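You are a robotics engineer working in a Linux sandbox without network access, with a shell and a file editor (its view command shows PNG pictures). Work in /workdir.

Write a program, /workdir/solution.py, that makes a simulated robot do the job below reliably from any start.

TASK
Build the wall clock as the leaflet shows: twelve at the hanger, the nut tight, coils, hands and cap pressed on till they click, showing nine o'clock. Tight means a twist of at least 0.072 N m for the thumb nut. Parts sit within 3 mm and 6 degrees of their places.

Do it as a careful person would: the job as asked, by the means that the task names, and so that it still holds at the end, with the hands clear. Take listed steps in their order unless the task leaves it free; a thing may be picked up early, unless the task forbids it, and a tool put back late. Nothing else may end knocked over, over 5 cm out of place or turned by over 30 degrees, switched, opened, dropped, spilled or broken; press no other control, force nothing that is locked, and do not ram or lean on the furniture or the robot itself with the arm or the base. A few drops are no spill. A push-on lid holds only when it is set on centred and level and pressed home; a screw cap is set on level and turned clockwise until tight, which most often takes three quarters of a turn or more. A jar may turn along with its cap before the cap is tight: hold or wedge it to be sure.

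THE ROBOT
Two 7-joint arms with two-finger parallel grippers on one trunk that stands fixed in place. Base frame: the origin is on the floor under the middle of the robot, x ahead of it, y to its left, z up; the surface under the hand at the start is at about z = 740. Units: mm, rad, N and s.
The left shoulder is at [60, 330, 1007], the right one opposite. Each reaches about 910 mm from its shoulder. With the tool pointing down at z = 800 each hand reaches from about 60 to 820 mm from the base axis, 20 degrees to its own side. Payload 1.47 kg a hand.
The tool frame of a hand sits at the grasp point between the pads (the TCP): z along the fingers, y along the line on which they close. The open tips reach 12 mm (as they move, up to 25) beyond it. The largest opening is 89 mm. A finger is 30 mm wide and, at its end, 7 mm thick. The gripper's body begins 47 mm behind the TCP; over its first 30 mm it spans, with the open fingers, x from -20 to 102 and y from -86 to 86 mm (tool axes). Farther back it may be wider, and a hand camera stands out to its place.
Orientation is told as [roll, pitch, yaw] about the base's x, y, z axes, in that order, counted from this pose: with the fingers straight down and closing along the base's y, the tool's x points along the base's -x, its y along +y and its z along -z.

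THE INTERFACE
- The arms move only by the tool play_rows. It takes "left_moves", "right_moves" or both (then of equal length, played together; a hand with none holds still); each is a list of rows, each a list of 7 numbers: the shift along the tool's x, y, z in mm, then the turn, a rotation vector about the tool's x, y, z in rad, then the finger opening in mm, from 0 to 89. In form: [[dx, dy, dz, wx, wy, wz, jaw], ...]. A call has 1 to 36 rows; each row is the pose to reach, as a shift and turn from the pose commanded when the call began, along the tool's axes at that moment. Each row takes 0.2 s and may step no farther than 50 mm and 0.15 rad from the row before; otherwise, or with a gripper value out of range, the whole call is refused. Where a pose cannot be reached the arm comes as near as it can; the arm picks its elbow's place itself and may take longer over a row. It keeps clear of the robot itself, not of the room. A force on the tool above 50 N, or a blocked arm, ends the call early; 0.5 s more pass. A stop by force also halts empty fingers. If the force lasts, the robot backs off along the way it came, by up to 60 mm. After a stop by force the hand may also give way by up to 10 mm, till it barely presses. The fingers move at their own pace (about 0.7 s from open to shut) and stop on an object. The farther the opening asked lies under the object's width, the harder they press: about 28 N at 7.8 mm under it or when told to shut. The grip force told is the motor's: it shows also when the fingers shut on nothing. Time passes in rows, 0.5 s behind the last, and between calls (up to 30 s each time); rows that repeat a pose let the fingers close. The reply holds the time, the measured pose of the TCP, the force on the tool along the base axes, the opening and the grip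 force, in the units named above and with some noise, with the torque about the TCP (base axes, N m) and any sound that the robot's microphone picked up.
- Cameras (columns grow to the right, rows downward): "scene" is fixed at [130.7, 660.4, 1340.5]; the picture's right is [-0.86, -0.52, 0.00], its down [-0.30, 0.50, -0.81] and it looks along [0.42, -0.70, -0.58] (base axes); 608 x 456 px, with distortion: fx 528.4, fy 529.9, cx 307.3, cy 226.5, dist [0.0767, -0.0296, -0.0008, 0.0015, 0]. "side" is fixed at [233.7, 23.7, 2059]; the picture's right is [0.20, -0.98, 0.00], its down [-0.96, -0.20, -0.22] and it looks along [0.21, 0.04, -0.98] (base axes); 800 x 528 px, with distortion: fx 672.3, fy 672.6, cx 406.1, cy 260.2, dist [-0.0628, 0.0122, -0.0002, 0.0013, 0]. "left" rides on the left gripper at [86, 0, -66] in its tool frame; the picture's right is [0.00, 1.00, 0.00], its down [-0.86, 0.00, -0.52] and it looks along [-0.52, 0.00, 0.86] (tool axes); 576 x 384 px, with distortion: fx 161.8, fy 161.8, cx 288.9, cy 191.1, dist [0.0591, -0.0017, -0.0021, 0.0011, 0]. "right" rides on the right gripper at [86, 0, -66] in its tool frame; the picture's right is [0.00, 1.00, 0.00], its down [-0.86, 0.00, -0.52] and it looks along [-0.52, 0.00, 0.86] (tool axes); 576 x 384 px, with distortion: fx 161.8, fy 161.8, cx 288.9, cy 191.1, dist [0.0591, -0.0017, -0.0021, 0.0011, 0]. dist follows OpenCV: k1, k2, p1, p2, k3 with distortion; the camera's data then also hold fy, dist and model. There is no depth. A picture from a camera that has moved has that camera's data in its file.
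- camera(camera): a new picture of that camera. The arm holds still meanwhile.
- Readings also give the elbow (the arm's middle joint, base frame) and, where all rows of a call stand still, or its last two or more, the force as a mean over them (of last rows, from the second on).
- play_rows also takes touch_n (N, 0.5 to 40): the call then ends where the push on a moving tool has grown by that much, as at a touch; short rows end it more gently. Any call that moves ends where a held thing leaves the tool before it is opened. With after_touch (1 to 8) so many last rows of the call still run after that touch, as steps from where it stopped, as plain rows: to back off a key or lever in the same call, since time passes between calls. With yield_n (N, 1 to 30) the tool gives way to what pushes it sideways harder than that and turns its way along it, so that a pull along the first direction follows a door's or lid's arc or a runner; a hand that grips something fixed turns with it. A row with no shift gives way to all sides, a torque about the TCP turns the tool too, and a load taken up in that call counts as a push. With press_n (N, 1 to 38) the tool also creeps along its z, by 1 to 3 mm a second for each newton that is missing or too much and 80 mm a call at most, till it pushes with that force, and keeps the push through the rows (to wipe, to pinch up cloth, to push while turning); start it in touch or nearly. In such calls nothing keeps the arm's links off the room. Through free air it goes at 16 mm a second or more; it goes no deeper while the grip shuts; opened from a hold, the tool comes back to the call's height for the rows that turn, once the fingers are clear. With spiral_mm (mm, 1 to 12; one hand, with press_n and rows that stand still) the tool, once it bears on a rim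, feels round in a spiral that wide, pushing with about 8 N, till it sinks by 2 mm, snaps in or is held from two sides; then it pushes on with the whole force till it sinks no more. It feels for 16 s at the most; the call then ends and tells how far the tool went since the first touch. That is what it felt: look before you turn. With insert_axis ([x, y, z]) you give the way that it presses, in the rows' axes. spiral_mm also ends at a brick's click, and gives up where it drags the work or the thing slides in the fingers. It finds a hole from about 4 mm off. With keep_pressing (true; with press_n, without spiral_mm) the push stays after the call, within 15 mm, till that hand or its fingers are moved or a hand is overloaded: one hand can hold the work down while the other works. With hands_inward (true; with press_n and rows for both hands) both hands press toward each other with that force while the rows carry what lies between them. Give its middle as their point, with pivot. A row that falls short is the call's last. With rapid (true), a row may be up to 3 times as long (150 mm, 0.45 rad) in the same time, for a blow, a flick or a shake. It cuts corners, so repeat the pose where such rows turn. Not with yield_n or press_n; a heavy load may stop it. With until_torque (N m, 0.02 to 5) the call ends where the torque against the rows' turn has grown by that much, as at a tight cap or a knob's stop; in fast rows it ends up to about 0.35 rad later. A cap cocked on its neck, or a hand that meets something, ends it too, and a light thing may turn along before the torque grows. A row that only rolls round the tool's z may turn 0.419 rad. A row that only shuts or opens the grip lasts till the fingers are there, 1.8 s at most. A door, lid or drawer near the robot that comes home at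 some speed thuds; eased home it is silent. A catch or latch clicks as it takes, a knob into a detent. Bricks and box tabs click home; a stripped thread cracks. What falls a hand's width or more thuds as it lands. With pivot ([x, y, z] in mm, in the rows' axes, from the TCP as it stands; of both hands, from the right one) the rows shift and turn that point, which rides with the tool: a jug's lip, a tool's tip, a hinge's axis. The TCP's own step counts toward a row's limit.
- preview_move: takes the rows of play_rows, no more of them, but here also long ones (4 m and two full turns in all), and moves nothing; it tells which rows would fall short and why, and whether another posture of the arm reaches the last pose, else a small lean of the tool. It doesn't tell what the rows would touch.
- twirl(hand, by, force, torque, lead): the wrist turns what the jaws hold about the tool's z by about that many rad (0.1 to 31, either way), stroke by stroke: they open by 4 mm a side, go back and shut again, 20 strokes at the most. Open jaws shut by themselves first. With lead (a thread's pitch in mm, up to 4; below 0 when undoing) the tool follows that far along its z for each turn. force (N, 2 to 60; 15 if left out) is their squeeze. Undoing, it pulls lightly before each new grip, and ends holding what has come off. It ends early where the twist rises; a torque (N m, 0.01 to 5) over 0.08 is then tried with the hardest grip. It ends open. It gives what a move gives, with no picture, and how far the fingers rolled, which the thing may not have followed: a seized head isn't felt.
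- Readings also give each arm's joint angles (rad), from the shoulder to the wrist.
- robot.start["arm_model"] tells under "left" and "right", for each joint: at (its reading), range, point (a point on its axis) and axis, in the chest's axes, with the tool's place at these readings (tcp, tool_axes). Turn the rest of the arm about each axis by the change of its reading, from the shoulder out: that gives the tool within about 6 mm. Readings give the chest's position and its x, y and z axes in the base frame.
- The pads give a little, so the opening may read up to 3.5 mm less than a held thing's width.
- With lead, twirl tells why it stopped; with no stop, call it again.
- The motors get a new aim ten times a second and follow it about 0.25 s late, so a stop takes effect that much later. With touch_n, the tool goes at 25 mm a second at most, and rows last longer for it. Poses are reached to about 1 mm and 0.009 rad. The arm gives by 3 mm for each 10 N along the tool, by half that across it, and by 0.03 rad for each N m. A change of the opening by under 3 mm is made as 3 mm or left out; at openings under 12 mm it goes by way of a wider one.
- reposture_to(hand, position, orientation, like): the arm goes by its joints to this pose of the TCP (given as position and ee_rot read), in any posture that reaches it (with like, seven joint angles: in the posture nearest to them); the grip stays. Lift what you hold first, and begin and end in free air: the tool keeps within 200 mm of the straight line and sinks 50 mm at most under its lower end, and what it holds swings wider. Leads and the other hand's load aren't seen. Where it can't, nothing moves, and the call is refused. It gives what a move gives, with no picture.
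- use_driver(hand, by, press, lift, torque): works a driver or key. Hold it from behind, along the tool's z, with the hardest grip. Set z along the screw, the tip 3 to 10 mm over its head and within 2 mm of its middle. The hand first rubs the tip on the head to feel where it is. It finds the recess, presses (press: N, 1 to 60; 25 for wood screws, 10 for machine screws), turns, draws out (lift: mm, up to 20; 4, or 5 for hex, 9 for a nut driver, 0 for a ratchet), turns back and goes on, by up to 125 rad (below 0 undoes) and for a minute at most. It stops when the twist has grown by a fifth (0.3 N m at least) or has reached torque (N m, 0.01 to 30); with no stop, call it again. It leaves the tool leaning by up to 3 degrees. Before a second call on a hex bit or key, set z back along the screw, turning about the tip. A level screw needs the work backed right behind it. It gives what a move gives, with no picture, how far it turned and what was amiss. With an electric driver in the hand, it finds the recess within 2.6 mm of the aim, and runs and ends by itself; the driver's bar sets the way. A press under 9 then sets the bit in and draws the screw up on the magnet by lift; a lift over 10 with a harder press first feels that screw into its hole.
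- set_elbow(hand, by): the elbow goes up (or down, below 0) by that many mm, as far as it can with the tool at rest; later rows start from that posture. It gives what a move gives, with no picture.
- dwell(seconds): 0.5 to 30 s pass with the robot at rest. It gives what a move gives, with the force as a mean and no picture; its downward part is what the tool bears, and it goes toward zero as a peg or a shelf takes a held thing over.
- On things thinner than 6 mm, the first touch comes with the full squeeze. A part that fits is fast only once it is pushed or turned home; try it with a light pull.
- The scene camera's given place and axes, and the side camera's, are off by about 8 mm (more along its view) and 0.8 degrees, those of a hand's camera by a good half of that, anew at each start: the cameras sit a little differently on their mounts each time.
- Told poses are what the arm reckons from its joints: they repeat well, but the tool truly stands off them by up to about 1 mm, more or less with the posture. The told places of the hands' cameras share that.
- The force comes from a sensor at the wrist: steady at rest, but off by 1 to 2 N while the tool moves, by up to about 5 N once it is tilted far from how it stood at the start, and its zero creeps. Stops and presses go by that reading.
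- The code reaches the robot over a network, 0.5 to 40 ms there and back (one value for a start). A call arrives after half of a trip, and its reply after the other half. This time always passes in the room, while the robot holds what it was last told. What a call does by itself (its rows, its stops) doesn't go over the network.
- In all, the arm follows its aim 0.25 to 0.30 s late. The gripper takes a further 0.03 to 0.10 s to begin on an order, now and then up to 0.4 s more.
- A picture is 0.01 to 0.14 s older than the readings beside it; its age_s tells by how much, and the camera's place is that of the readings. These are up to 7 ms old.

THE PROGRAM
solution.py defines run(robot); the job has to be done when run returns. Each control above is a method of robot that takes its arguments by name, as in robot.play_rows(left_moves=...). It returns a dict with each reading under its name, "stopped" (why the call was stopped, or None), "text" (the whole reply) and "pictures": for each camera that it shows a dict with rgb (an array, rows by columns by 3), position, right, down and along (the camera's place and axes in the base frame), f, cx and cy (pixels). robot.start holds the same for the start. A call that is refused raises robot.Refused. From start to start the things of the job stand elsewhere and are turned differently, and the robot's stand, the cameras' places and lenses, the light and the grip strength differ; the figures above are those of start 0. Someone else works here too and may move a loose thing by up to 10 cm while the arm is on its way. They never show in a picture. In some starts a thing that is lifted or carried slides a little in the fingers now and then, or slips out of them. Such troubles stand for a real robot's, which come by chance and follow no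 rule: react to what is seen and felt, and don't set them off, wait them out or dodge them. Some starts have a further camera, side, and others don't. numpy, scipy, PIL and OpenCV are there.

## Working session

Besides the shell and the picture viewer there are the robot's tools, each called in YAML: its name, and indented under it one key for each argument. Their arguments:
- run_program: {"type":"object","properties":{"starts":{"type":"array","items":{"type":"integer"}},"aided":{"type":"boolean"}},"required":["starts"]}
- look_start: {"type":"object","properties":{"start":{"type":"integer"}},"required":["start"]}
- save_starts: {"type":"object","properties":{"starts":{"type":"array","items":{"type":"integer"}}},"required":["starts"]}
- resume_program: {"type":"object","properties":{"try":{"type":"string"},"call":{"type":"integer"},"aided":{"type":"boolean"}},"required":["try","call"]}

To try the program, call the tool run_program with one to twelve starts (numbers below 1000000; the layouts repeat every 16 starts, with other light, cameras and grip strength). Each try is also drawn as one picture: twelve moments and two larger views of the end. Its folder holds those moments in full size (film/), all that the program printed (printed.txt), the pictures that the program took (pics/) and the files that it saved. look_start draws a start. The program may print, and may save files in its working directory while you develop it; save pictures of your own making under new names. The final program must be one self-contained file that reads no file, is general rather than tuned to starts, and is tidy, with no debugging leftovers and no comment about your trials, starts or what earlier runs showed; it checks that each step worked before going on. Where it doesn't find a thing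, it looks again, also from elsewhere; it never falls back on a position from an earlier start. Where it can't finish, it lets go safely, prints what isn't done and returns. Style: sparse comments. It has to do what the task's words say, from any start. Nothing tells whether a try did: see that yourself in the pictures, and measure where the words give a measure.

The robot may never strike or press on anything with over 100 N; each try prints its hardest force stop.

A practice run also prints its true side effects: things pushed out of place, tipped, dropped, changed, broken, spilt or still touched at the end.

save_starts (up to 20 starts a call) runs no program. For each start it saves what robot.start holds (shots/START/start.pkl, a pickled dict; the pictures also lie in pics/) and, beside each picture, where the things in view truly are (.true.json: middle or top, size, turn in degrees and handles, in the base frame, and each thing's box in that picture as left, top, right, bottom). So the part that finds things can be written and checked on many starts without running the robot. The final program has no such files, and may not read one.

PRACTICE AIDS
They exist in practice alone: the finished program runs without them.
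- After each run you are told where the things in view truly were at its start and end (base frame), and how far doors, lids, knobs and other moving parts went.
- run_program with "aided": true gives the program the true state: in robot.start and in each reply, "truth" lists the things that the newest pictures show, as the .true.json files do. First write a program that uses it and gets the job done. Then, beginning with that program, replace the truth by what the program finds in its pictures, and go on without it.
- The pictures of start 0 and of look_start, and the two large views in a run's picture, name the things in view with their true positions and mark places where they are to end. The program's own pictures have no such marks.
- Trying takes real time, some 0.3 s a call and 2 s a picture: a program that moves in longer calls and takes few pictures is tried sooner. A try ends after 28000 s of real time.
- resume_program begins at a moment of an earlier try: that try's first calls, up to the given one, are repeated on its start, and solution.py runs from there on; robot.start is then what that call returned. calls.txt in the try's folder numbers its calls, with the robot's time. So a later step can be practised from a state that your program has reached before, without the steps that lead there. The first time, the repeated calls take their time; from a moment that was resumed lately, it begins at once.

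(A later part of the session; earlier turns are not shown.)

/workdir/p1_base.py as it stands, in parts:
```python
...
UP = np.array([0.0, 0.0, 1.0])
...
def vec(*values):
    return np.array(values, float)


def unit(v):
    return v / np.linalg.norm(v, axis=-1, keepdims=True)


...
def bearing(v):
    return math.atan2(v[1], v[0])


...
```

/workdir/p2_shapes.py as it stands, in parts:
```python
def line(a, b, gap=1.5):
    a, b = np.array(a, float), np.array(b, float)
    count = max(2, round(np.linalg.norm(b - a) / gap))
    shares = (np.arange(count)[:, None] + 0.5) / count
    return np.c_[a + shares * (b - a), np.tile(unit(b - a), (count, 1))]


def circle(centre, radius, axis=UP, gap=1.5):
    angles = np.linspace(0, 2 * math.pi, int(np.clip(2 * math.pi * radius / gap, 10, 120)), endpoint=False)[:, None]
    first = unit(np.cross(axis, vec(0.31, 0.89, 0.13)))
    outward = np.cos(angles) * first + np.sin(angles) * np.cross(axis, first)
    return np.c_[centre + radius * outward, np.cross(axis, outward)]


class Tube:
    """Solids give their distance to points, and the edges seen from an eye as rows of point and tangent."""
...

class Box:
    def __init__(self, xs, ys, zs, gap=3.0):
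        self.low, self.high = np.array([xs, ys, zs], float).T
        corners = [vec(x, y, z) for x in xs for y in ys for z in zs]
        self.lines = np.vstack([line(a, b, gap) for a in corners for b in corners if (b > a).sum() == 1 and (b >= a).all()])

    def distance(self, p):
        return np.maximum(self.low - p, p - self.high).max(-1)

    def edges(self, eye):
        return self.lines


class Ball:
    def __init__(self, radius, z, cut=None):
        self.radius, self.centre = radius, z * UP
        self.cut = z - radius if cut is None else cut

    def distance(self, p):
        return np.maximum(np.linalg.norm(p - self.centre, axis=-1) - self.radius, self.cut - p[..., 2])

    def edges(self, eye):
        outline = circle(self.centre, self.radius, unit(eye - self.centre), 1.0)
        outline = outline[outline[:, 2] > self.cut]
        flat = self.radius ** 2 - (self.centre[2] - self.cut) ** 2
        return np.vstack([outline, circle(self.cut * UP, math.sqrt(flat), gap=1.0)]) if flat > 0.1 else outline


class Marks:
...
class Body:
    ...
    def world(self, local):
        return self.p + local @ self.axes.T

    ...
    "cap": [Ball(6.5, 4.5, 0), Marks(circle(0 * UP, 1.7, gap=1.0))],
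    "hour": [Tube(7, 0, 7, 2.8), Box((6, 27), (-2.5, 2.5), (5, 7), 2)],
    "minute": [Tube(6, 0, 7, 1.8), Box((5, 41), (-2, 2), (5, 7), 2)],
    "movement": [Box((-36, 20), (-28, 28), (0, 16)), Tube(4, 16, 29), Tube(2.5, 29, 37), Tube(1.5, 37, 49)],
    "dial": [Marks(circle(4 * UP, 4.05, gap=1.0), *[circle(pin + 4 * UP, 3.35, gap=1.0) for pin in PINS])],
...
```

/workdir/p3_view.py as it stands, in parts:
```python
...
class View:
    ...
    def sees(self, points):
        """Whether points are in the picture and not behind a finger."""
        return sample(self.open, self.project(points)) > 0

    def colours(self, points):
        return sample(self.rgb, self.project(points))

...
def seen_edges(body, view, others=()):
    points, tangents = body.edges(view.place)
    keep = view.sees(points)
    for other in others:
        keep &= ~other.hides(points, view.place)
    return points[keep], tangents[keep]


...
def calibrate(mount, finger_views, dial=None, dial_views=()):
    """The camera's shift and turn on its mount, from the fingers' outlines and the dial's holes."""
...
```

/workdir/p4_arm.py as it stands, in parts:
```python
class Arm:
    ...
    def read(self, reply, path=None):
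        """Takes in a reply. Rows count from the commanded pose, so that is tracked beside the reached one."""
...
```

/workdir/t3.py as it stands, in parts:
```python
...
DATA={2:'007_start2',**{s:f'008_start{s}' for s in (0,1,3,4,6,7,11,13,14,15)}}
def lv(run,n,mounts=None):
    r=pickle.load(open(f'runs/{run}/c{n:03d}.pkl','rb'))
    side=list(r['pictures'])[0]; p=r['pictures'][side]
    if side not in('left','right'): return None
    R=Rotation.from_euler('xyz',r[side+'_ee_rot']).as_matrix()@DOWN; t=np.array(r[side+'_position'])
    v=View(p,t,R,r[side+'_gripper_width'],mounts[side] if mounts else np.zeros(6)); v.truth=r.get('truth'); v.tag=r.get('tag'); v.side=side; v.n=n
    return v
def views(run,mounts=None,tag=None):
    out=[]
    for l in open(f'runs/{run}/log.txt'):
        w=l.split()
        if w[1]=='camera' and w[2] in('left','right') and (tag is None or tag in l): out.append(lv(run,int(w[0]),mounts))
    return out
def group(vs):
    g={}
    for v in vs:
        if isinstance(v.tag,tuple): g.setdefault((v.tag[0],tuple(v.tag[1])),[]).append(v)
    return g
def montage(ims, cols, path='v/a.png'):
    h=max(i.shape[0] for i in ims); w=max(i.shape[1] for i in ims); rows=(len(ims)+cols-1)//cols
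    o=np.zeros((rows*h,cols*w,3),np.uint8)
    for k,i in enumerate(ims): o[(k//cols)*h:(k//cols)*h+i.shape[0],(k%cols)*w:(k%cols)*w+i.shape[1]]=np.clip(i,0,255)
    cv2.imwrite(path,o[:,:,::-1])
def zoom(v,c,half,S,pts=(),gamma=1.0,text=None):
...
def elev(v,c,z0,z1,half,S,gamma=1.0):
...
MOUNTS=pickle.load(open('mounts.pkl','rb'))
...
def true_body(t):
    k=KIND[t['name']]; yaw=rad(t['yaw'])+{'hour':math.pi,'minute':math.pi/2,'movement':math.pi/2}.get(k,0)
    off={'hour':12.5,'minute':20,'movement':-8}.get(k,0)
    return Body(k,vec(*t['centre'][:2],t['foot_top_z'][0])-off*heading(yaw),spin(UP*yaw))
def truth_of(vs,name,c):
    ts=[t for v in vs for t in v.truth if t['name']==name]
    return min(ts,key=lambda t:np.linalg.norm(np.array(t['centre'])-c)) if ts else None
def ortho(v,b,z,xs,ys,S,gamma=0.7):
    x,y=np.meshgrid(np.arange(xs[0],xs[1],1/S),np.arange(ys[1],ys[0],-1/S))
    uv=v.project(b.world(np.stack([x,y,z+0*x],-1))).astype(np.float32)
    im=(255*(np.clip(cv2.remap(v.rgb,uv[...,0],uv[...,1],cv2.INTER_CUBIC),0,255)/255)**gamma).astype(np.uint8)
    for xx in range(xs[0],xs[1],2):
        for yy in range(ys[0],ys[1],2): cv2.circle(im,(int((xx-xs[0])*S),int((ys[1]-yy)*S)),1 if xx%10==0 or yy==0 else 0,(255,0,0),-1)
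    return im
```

View /workdir/v/a.png

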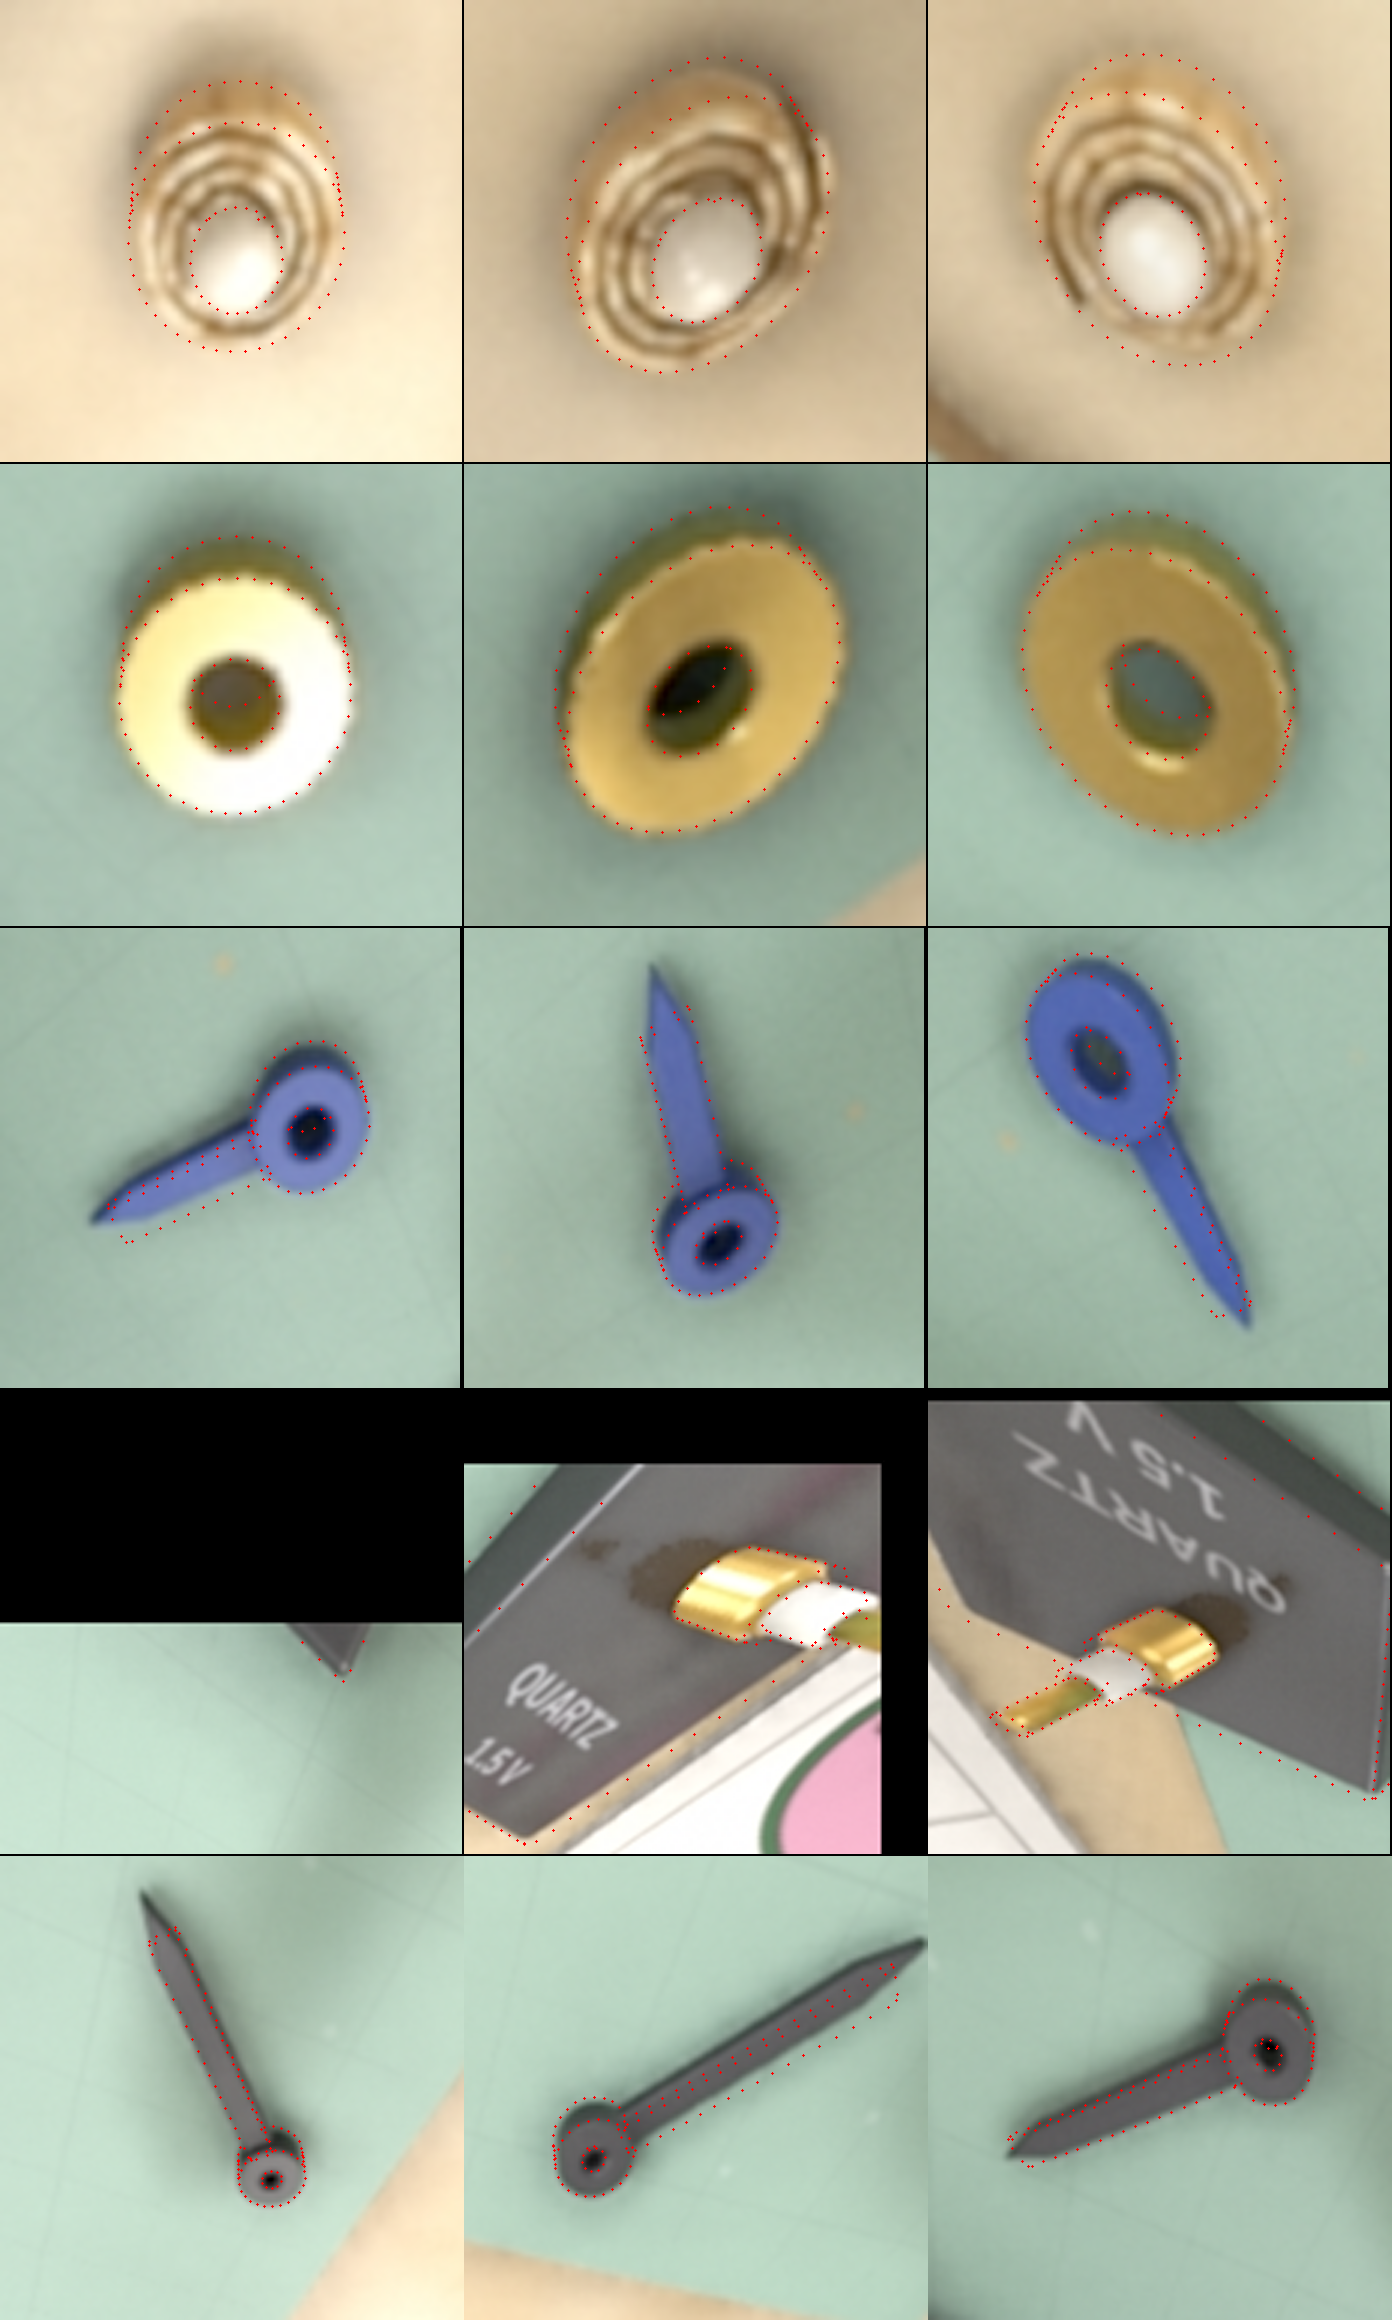

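```bash
cd /workdir && python3 - <<'EOF'
s=open('p2_shapes.py').read()
a=s.index("class Box:"); b=s.index("class Ball:")
s=s[:a]+'''class Prism:
    def __init__(self, corners, low, high, gap=2.0):
        self.low, self.high = low, high
        feet = np.c_[corners, np.zeros(len(corners))]
        ends = np.roll(feet, -1, 0)
        self.normals = unit(np.cross(ends - feet, UP))
        self.levels = (self.normals * feet).sum(1)
        self.lines = np.vstack([line(a + z * UP, b + z * UP, gap) for a, b in zip(feet, ends) for z in (low, high)]
                               + [line(a + low * UP, a + high * UP, gap) for a in feet if high - low > 5])

    def distance(self, p):
        return np.maximum((p @ self.normals.T - self.levels).max(-1), np.maximum(self.low - p[..., 2], p[..., 2] - self.high))

    def edges(self, eye):
        return self.lines


def box(xs, ys, zs, gap=3.0):
    return Prism([(xs[0], ys[0]), (xs[1], ys[0]), (xs[1], ys[1]), (xs[0], ys[1])], *zs, gap)


def pointer(half, shoulder, length, thick):
    return Prism([(4, -half), (shoulder, -half), (length, 0), (shoulder, half), (4, half)], 0, thick, 1.5)


'''+s[b:]
s=s.replace("Box((6, 27), (-2.5, 2.5), (5, 7), 2)","pointer(2.5, 25, 32, 2)").replace("Box((5, 41), (-2, 2), (5, 7), 2)","pointer(2, 39, 46, 2)").replace("Box((-36","box((-36")
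open('p2_shapes.py','w').write(s)
EOF
cat > s2.py <<'EOF'
exec(open('/workdir/t3.py').read())
name=sys.argv[1]
F={'hour coil':(lambda p:[Tube(p[0],0,p[1],3.0),Ball(p[2],p[3])],[10.4,9,4.4,11.5]),
'thumb nut':(lambda p:[Tube(p[0],0,p[1],p[2])],[10.8,8,4.2]),
'pearl cap':(lambda p:[Ball(p[0],p[1],0)],[6.5,4.5]),
'hour hand':(lambda p:[Tube(p[0],0,p[1],p[2]),pointer(*p[3:7])],[7,7,2.8,2.5,25,32,2]),
'minute hand':(lambda p:[Tube(p[0],0,p[1],p[2]),pointer(*p[3:7])],[6,7,1.8,2,39,46,2]),
'clock movement':(lambda p:[box((-p[9]-p[0],p[0]-p[9]),(-p[0],p[0]),(0,p[1])),Tube(p[2],p[1],p[3]),Tube(p[4],p[3],p[5]),Tube(p[6],p[5],p[7])],[28,16,4,29,2.5,37,1.5,49,0,8])}[name]
items=[]
for s in DATA:
    if len(items)>=9: break
    for (nm,c),vs in group(views(DATA[s],MOUNTS[s],"('"+name)).items():
        t=truth_of(vs,name,c)
        if t is None or t['tilt']>3: continue
        b=true_body(t); b.solids=F[0](F[1]); p0=b.p.copy(); fit(b,vs,freedom=np.eye(6)[[0,1,5]]); items.append((b,vs,p0))
        if name=='hour coil': break
def score(p):
    S=F[0](p); tot=0
    for b,vs,_ in items:
        c=Body(b.kind,b.p,b.axes,S); fit(c,vs,(1.0,0.8),np.eye(6)[[0,1,5]]); tot+=c.score
    return tot/len(items)
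p=np.array(F[1],float); best=score(p); print(best)
for st in (0.5,0.25,0.12):
    for k in range(len(p)):
        for sg in (1,-1):
            moved=False
            while True:
                q=p.copy(); q[k]+=sg*st; sc=score(q)
                if sc>best+1e-4: p,best,moved=q,sc,True
                else: break
            if moved: break
print(name,p,best)
for b,vs,p0 in items: b.solids=F[0](p); fit(b,vs,(1.5,1,0.8),np.eye(6)[[0,1,2,5]])
print(np.array([b.p-p0 for b,_,p0 in items]).T)
EOF
(python3 s2.py "hour coil"; python3 s2.py "thumb nut"; python3 s2.py "clock movement") > o1.txt 2>&1 & (python3 s2.py "pearl cap"; python3 s2.py "hour hand"; python3 s2.py "minute hand") > o2.txt 2>&1; wait; cat o1.txt o2.txt
```

```text
0.36815127769192574
hour coil [10.4   8.    4.52 11.88] 0.38002926837828827
[[-0.38 -0.28  0.55  0.28 -0.14  0.44 -0.07 -0.02  0.22]
 [ 0.19  0.22  0.22  0.01  0.16 -0.35  0.67  0.21 -0.6 ]
 [ 0.17  0.21 -0.05  0.13 -0.23  0.15 -0.36 -0.03 -0.07]]
0.4347594236413925
thumb nut [10.92  7.26  4.33] 0.48061955412133234
[[-0.31  0.22  0.06  0.08 -0.17  0.35  0.24  0.02 -0.43]
 [ 0.53  0.17  0.67  0.21 -0.12  0.47  0.48 -0.72 -0.21]
 [ 0.47  0.86  0.4   0.02 -0.3  -0.24 -0.3   0.73 -1.  ]]
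0.33494242591180645
clock movement [27.37 15.01  4.   28.63  2.62 36.75  1.5  48.13  0.    8.12] 0.41789732028605375
[[-0.03 -0.25 -0.21  0.68 -0.04 -0.56  0.42  0.11  0.42]
 [ 0.61 -0.05 -0.16 -0.18  0.26 -0.34  0.38  0.69 -1.06]
 [ 0.23 -0.28 -0.05  0.21 -0.61  0.03  0.07 -0.17  0.62]]
0.4527812648562735
pearl cap [6.5  5.12] 0.526528323619955
[[ 0.22  0.78 -0.28 -0.16  0.19 -0.96  0.31]
 [-0.58  0.58 -0.05  0.02 -0.9  -0.86  0.49]
 [-0.16  0.28 -0.02 -0.3   0.42 -1.57 -0.14]]
0.41290318823061867
hour hand [ 6.88  6.74  2.68  2.37 25.87 30.27  3.63] 0.4899502158809725
[[-0.17 -0.27  1.39  0.47 -0.25 -0.11  1.19  0.32  0.08]
 [ 0.38 -0.42  0.9   0.17 -0.47  0.56 -0.16 -0.21 -1.02]
 [ 0.1  -0.26  0.15  0.5  -0.09  0.94  0.08 -0.06  0.45]]
0.35588932373870064
minute hand [ 5.88  6.62  1.68  2.25 37.25 45.5   3.88] 0.5064560820458136
[[-0.43 -0.16 -1.26  0.38  0.23  0.36  0.2 ]
 [-0.37  0.39 -0.29 -0.01  0.8  -0.28  0.7 ]
 [-0.08  0.29 -0.71  0.19  0.04 -0.57  0.31]]
```

```bash
cd /workdir && python3 - <<'EOF'
s=open('p2_shapes.py').read()
a=s.index('    "coil":'); b=s.index('    "dial":')
s=s[:a]+'''    "coil": [Tube(10.4, 0, 8, 3.0), Ball(4.5, 11.9)],
    "nut": [Tube(10.9, 0, 7.5, 4.3)],
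    "cap": [Ball(6.5, 5.0, 0), Marks(circle(0 * UP, 1.7, gap=1.0))],
    "hour": [Tube(6.9, 0, 6.8, 2.7), pointer(2.4, 25.5, 31, 3.6)],
    "minute": [Tube(5.9, 0, 6.7, 1.7), pointer(2.25, 37.3, 45.5, 3.8)],
    "movement": [box((-35.6, 19.4), (-27.5, 27.5), (0, 15)), Tube(4, 15, 28.7), Tube(2.6, 28.7, 36.8), Tube(1.5, 36.8, 48.4)],
'''+s[b:]
open('p2_shapes.py','w').write(s)
EOF
cat > s3.py <<'EOF'
exec(open('/workdir/t3.py').read())
ims=[]
for s in (7,6):
    vs=views(DATA[s],MOUNTS[s],'survey'); case=[t for v in vs for t in v.truth if t['name']=='clock case'][0]['centre']
    x,y=np.meshgrid(np.arange(case[0]-330,case[0]+250,1.25),np.arange(case[1]+150,case[1]-420,-1.25)); P=np.stack([x,y,750+0*x],-1)
    for v in vs:
        im=v.colours(P)*v.sees(P)[...,None]; ims.append(im)
montage(ims,3)
EOF
python3 s3.py
```

```text
(no output)
```

View /workdir/v/a.png

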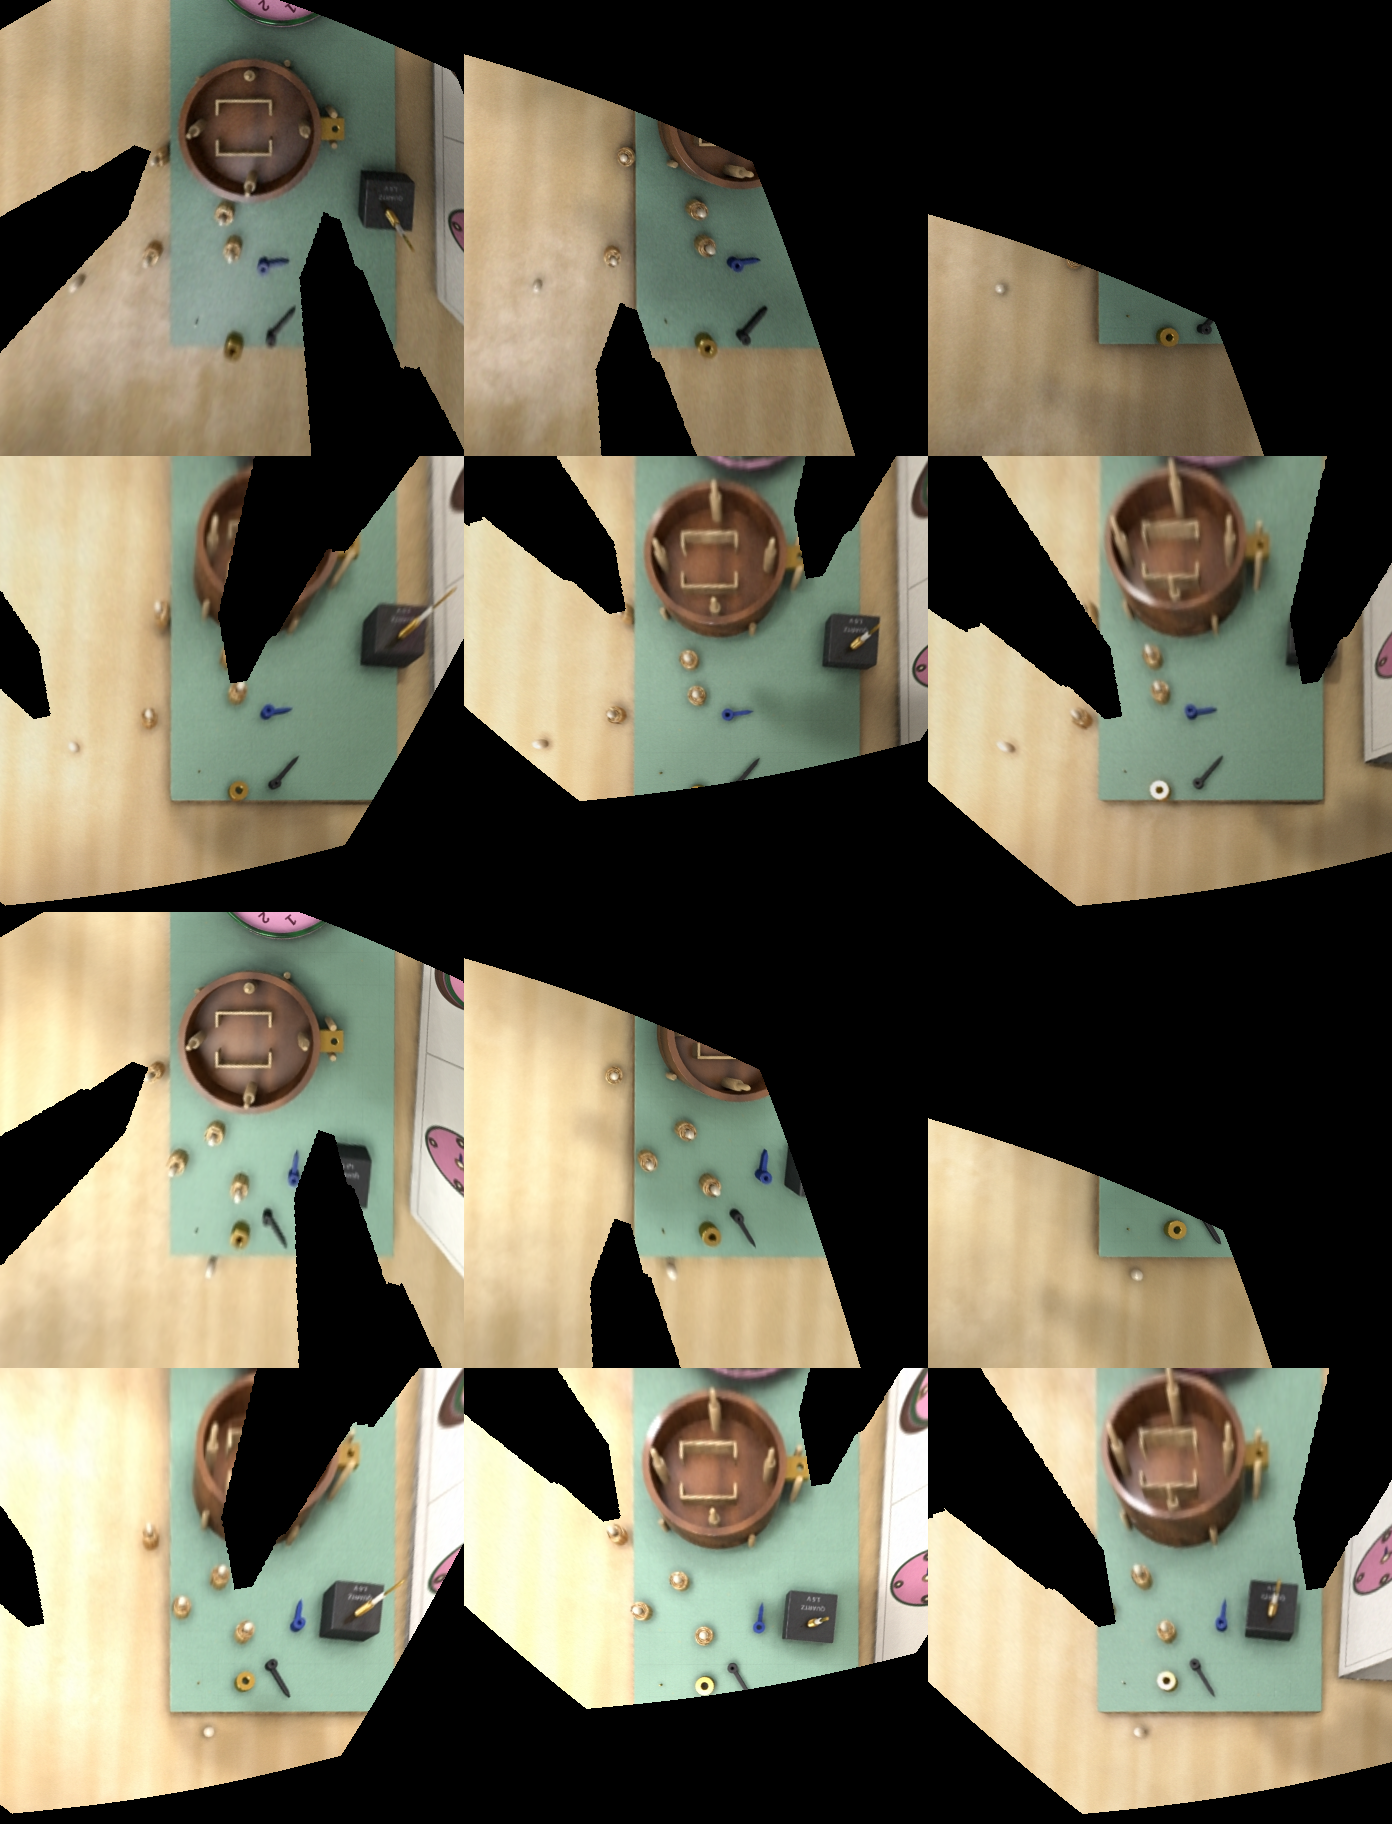

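```bash
cd /workdir && cat > s4.py <<'EOF'
exec(open('/workdir/t3.py').read())
s=4; vs=views(DATA[s],MOUNTS[s],'case'); t=[t for v in vs for t in v.truth if t['name']=='clock case'][0]
c=vec(t['centre'][0]-13,t['centre'][1],752); b=Body('dial',c)
ims=[ortho(vs[0],b,24,(-100,120),(-100,100),3.2)]
fv=views('009_start10',None,'lifted')+views('009_start10',None,'over case')
m=calibrate(np.zeros(6),views('009_start10',None,'above face')+views('009_start10',None,'left')); print(m)
v=views('009_start10',{'left':m},'over case')[0]
ims.append(ortho(v,Body('dial',(643,335,752)),10,(-110,110),(-100,100),3.2))
ims.append(elev(vs[1],c+PINS[1],756,792,20,17,0.7))
v=lv('011_start10',31,{'left':m}); v2=lv('011_start10',24,{'left':m})
ims.append(zoom(v2,(609,138,782),70,5,gamma=0.8))
montage(ims,2)
EOF
python3 s4.py
```

```text
[ 5.1  -1.78 -3.71 -0.    0.   -0.  ]
```

View /workdir/v/a.png

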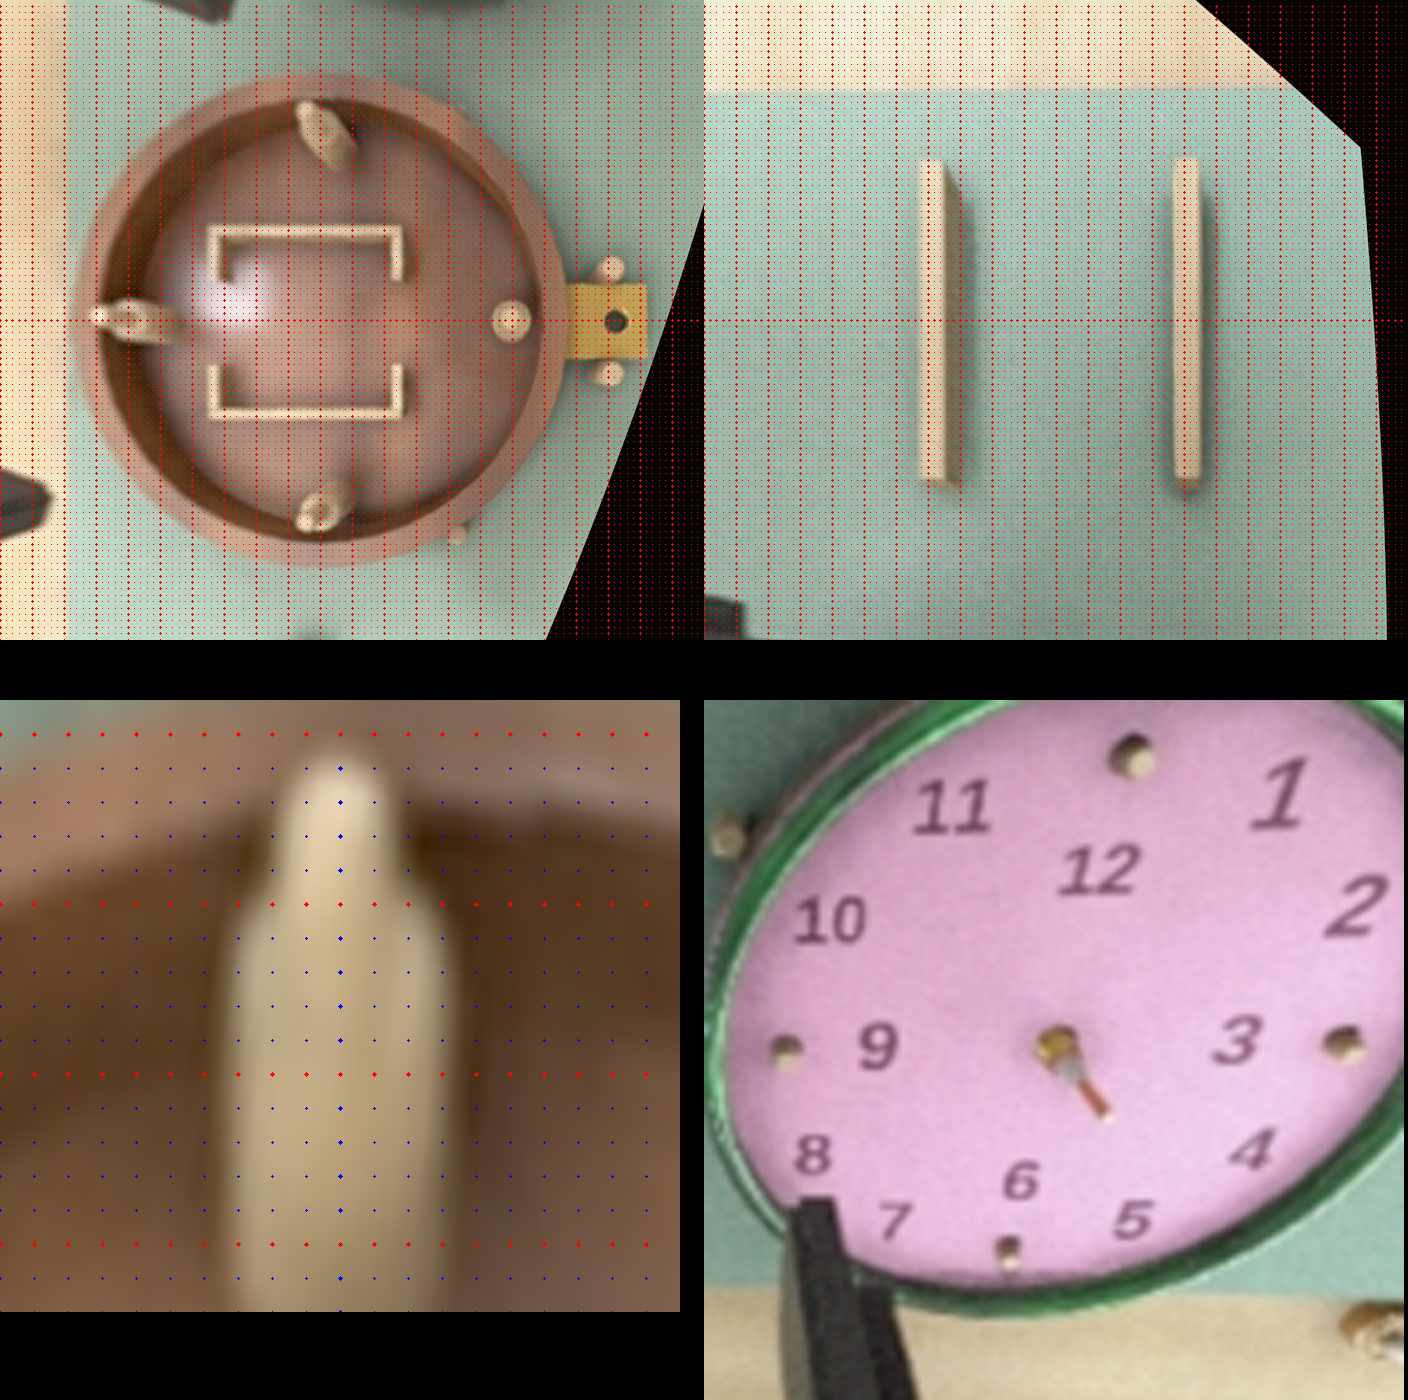

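```bash
cd /workdir && cat > s5.py <<'EOF'
exec(open('/workdir/t3.py').read())
name=sys.argv[1]
def case(p):
    S=[Tube(p[0],0,p[1],p[2])]
    for pin in PINS: S+=[Tube(p[3],8,24,at=pin[:2]),Tube(p[4],24,p[5],at=pin[:2])]
    i,o=p[6],p[6]+p[7]
    for sg in(1,-1):
        S.append(box((-8-o,-8+o),sorted((sg*i,sg*o)),(8,p[8])))
        S+= [box(sorted((-8+e*i,-8+e*o)),sorted((sg*p[9],sg*o)),(8,p[8])) for e in (1,-1)]
    S.append(box((76,p[10]),(-p[11],p[11]),(p[12]-2,p[12])))
    return S
F={'case':(case,[78,24,70,6.2,3,33,28.75,3,17,14,104,12,21]),
'face':(lambda p:[Tube(p[0],0,p[1]),Tube(p[2],p[1],p[3],p[4])],[80,4,79,12,72])}[name]
items=[]
for s in list(DATA)[:4]:
    vs=views(DATA[s],MOUNTS[s],name)[:3 if name=='case' else 6]; t=[t for v in vs for t in v.truth if t['name'].endswith(name)][0]
    b=Body(name,(t['centre'][0]-13,t['centre'][1],752),solids=F[0](F[1])) if name=='case' else Body(name,(*t['centre'][:2],762),solids=F[0](F[1]))
    p0=b.p.copy(); fit(b,vs,freedom=np.eye(6)[[0,1,5]]); items.append((b,vs,p0))
def score(p):
    S=F[0](p); tot=0
    for b,vs,_ in items:
        c=Body(b.kind,b.p,b.axes,S); fit(c,vs,(1.0,),np.eye(6)[[0,1,5]]); tot+=c.score
    return tot/len(items)
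p=np.array(F[1],float); best=score(p); print(best)
for st in (1,0.4,0.2):
    for k in range(len(p)):
        for sg in (1,-1):
            moved=False
            for _ in range(4):
                q=p.copy(); q[k]+=sg*st; sc=score(q)
                if sc>best+1e-4: p,best,moved=q,sc,True
                else: break
            if moved: break
print(name,p,best)
for b,vs,p0 in items: b.solids=F[0](p); fit(b,vs,(1.5,1,0.8),np.eye(6)[[0,1,2,5]])
print(np.array([np.r_[b.p-p0,57.3*bearing(b.axes[:,0])] for b,_,p0 in items]).T)
b,vs,_=items[0]
cv2.imwrite(f'v/{name}.png',zoom(vs[1],b.world(vec(10,0,15)),140,2.5,[seen_edges(b,vs[1])[0]],gamma=0.7)[...,::-1])
EOF
python3 s5.py case > o1.txt 2>&1 & python3 s5.py face > o2.txt 2>&1; wait; cat o1.txt o2.txt; python3 -c "
import cv2,numpy as np
cv2.imwrite('v/a.png',np.hstack([cv2.imread('v/case.png'),cv2.imread('v/face.png')]))"
```

```text
0.5437335336637845
case [ 78.    23.2   70.     6.2    2.8   33.6   28.75   3.2   16.6   14.   104.2   12.    19.8 ] 0.5943539554501058
[[ 0.29 -0.02  0.67  0.05]
 [-0.09  0.17  0.89  0.26]
 [ 0.44  0.06 -0.16 -0.09]
 [-0.07  0.04 -0.04 -0.05]]
0.30726366474135747
face [81.2  0.8 79.2 11.6 73. ] 0.35868057820807936
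[[ 0.49  0.13  0.5   0.22]
 [-0.2   0.14  0.47  0.19]
 [-0.12 -0.05 -0.09 -0.01]
 [ 0.   -0.   -0.   -0.  ]]
```

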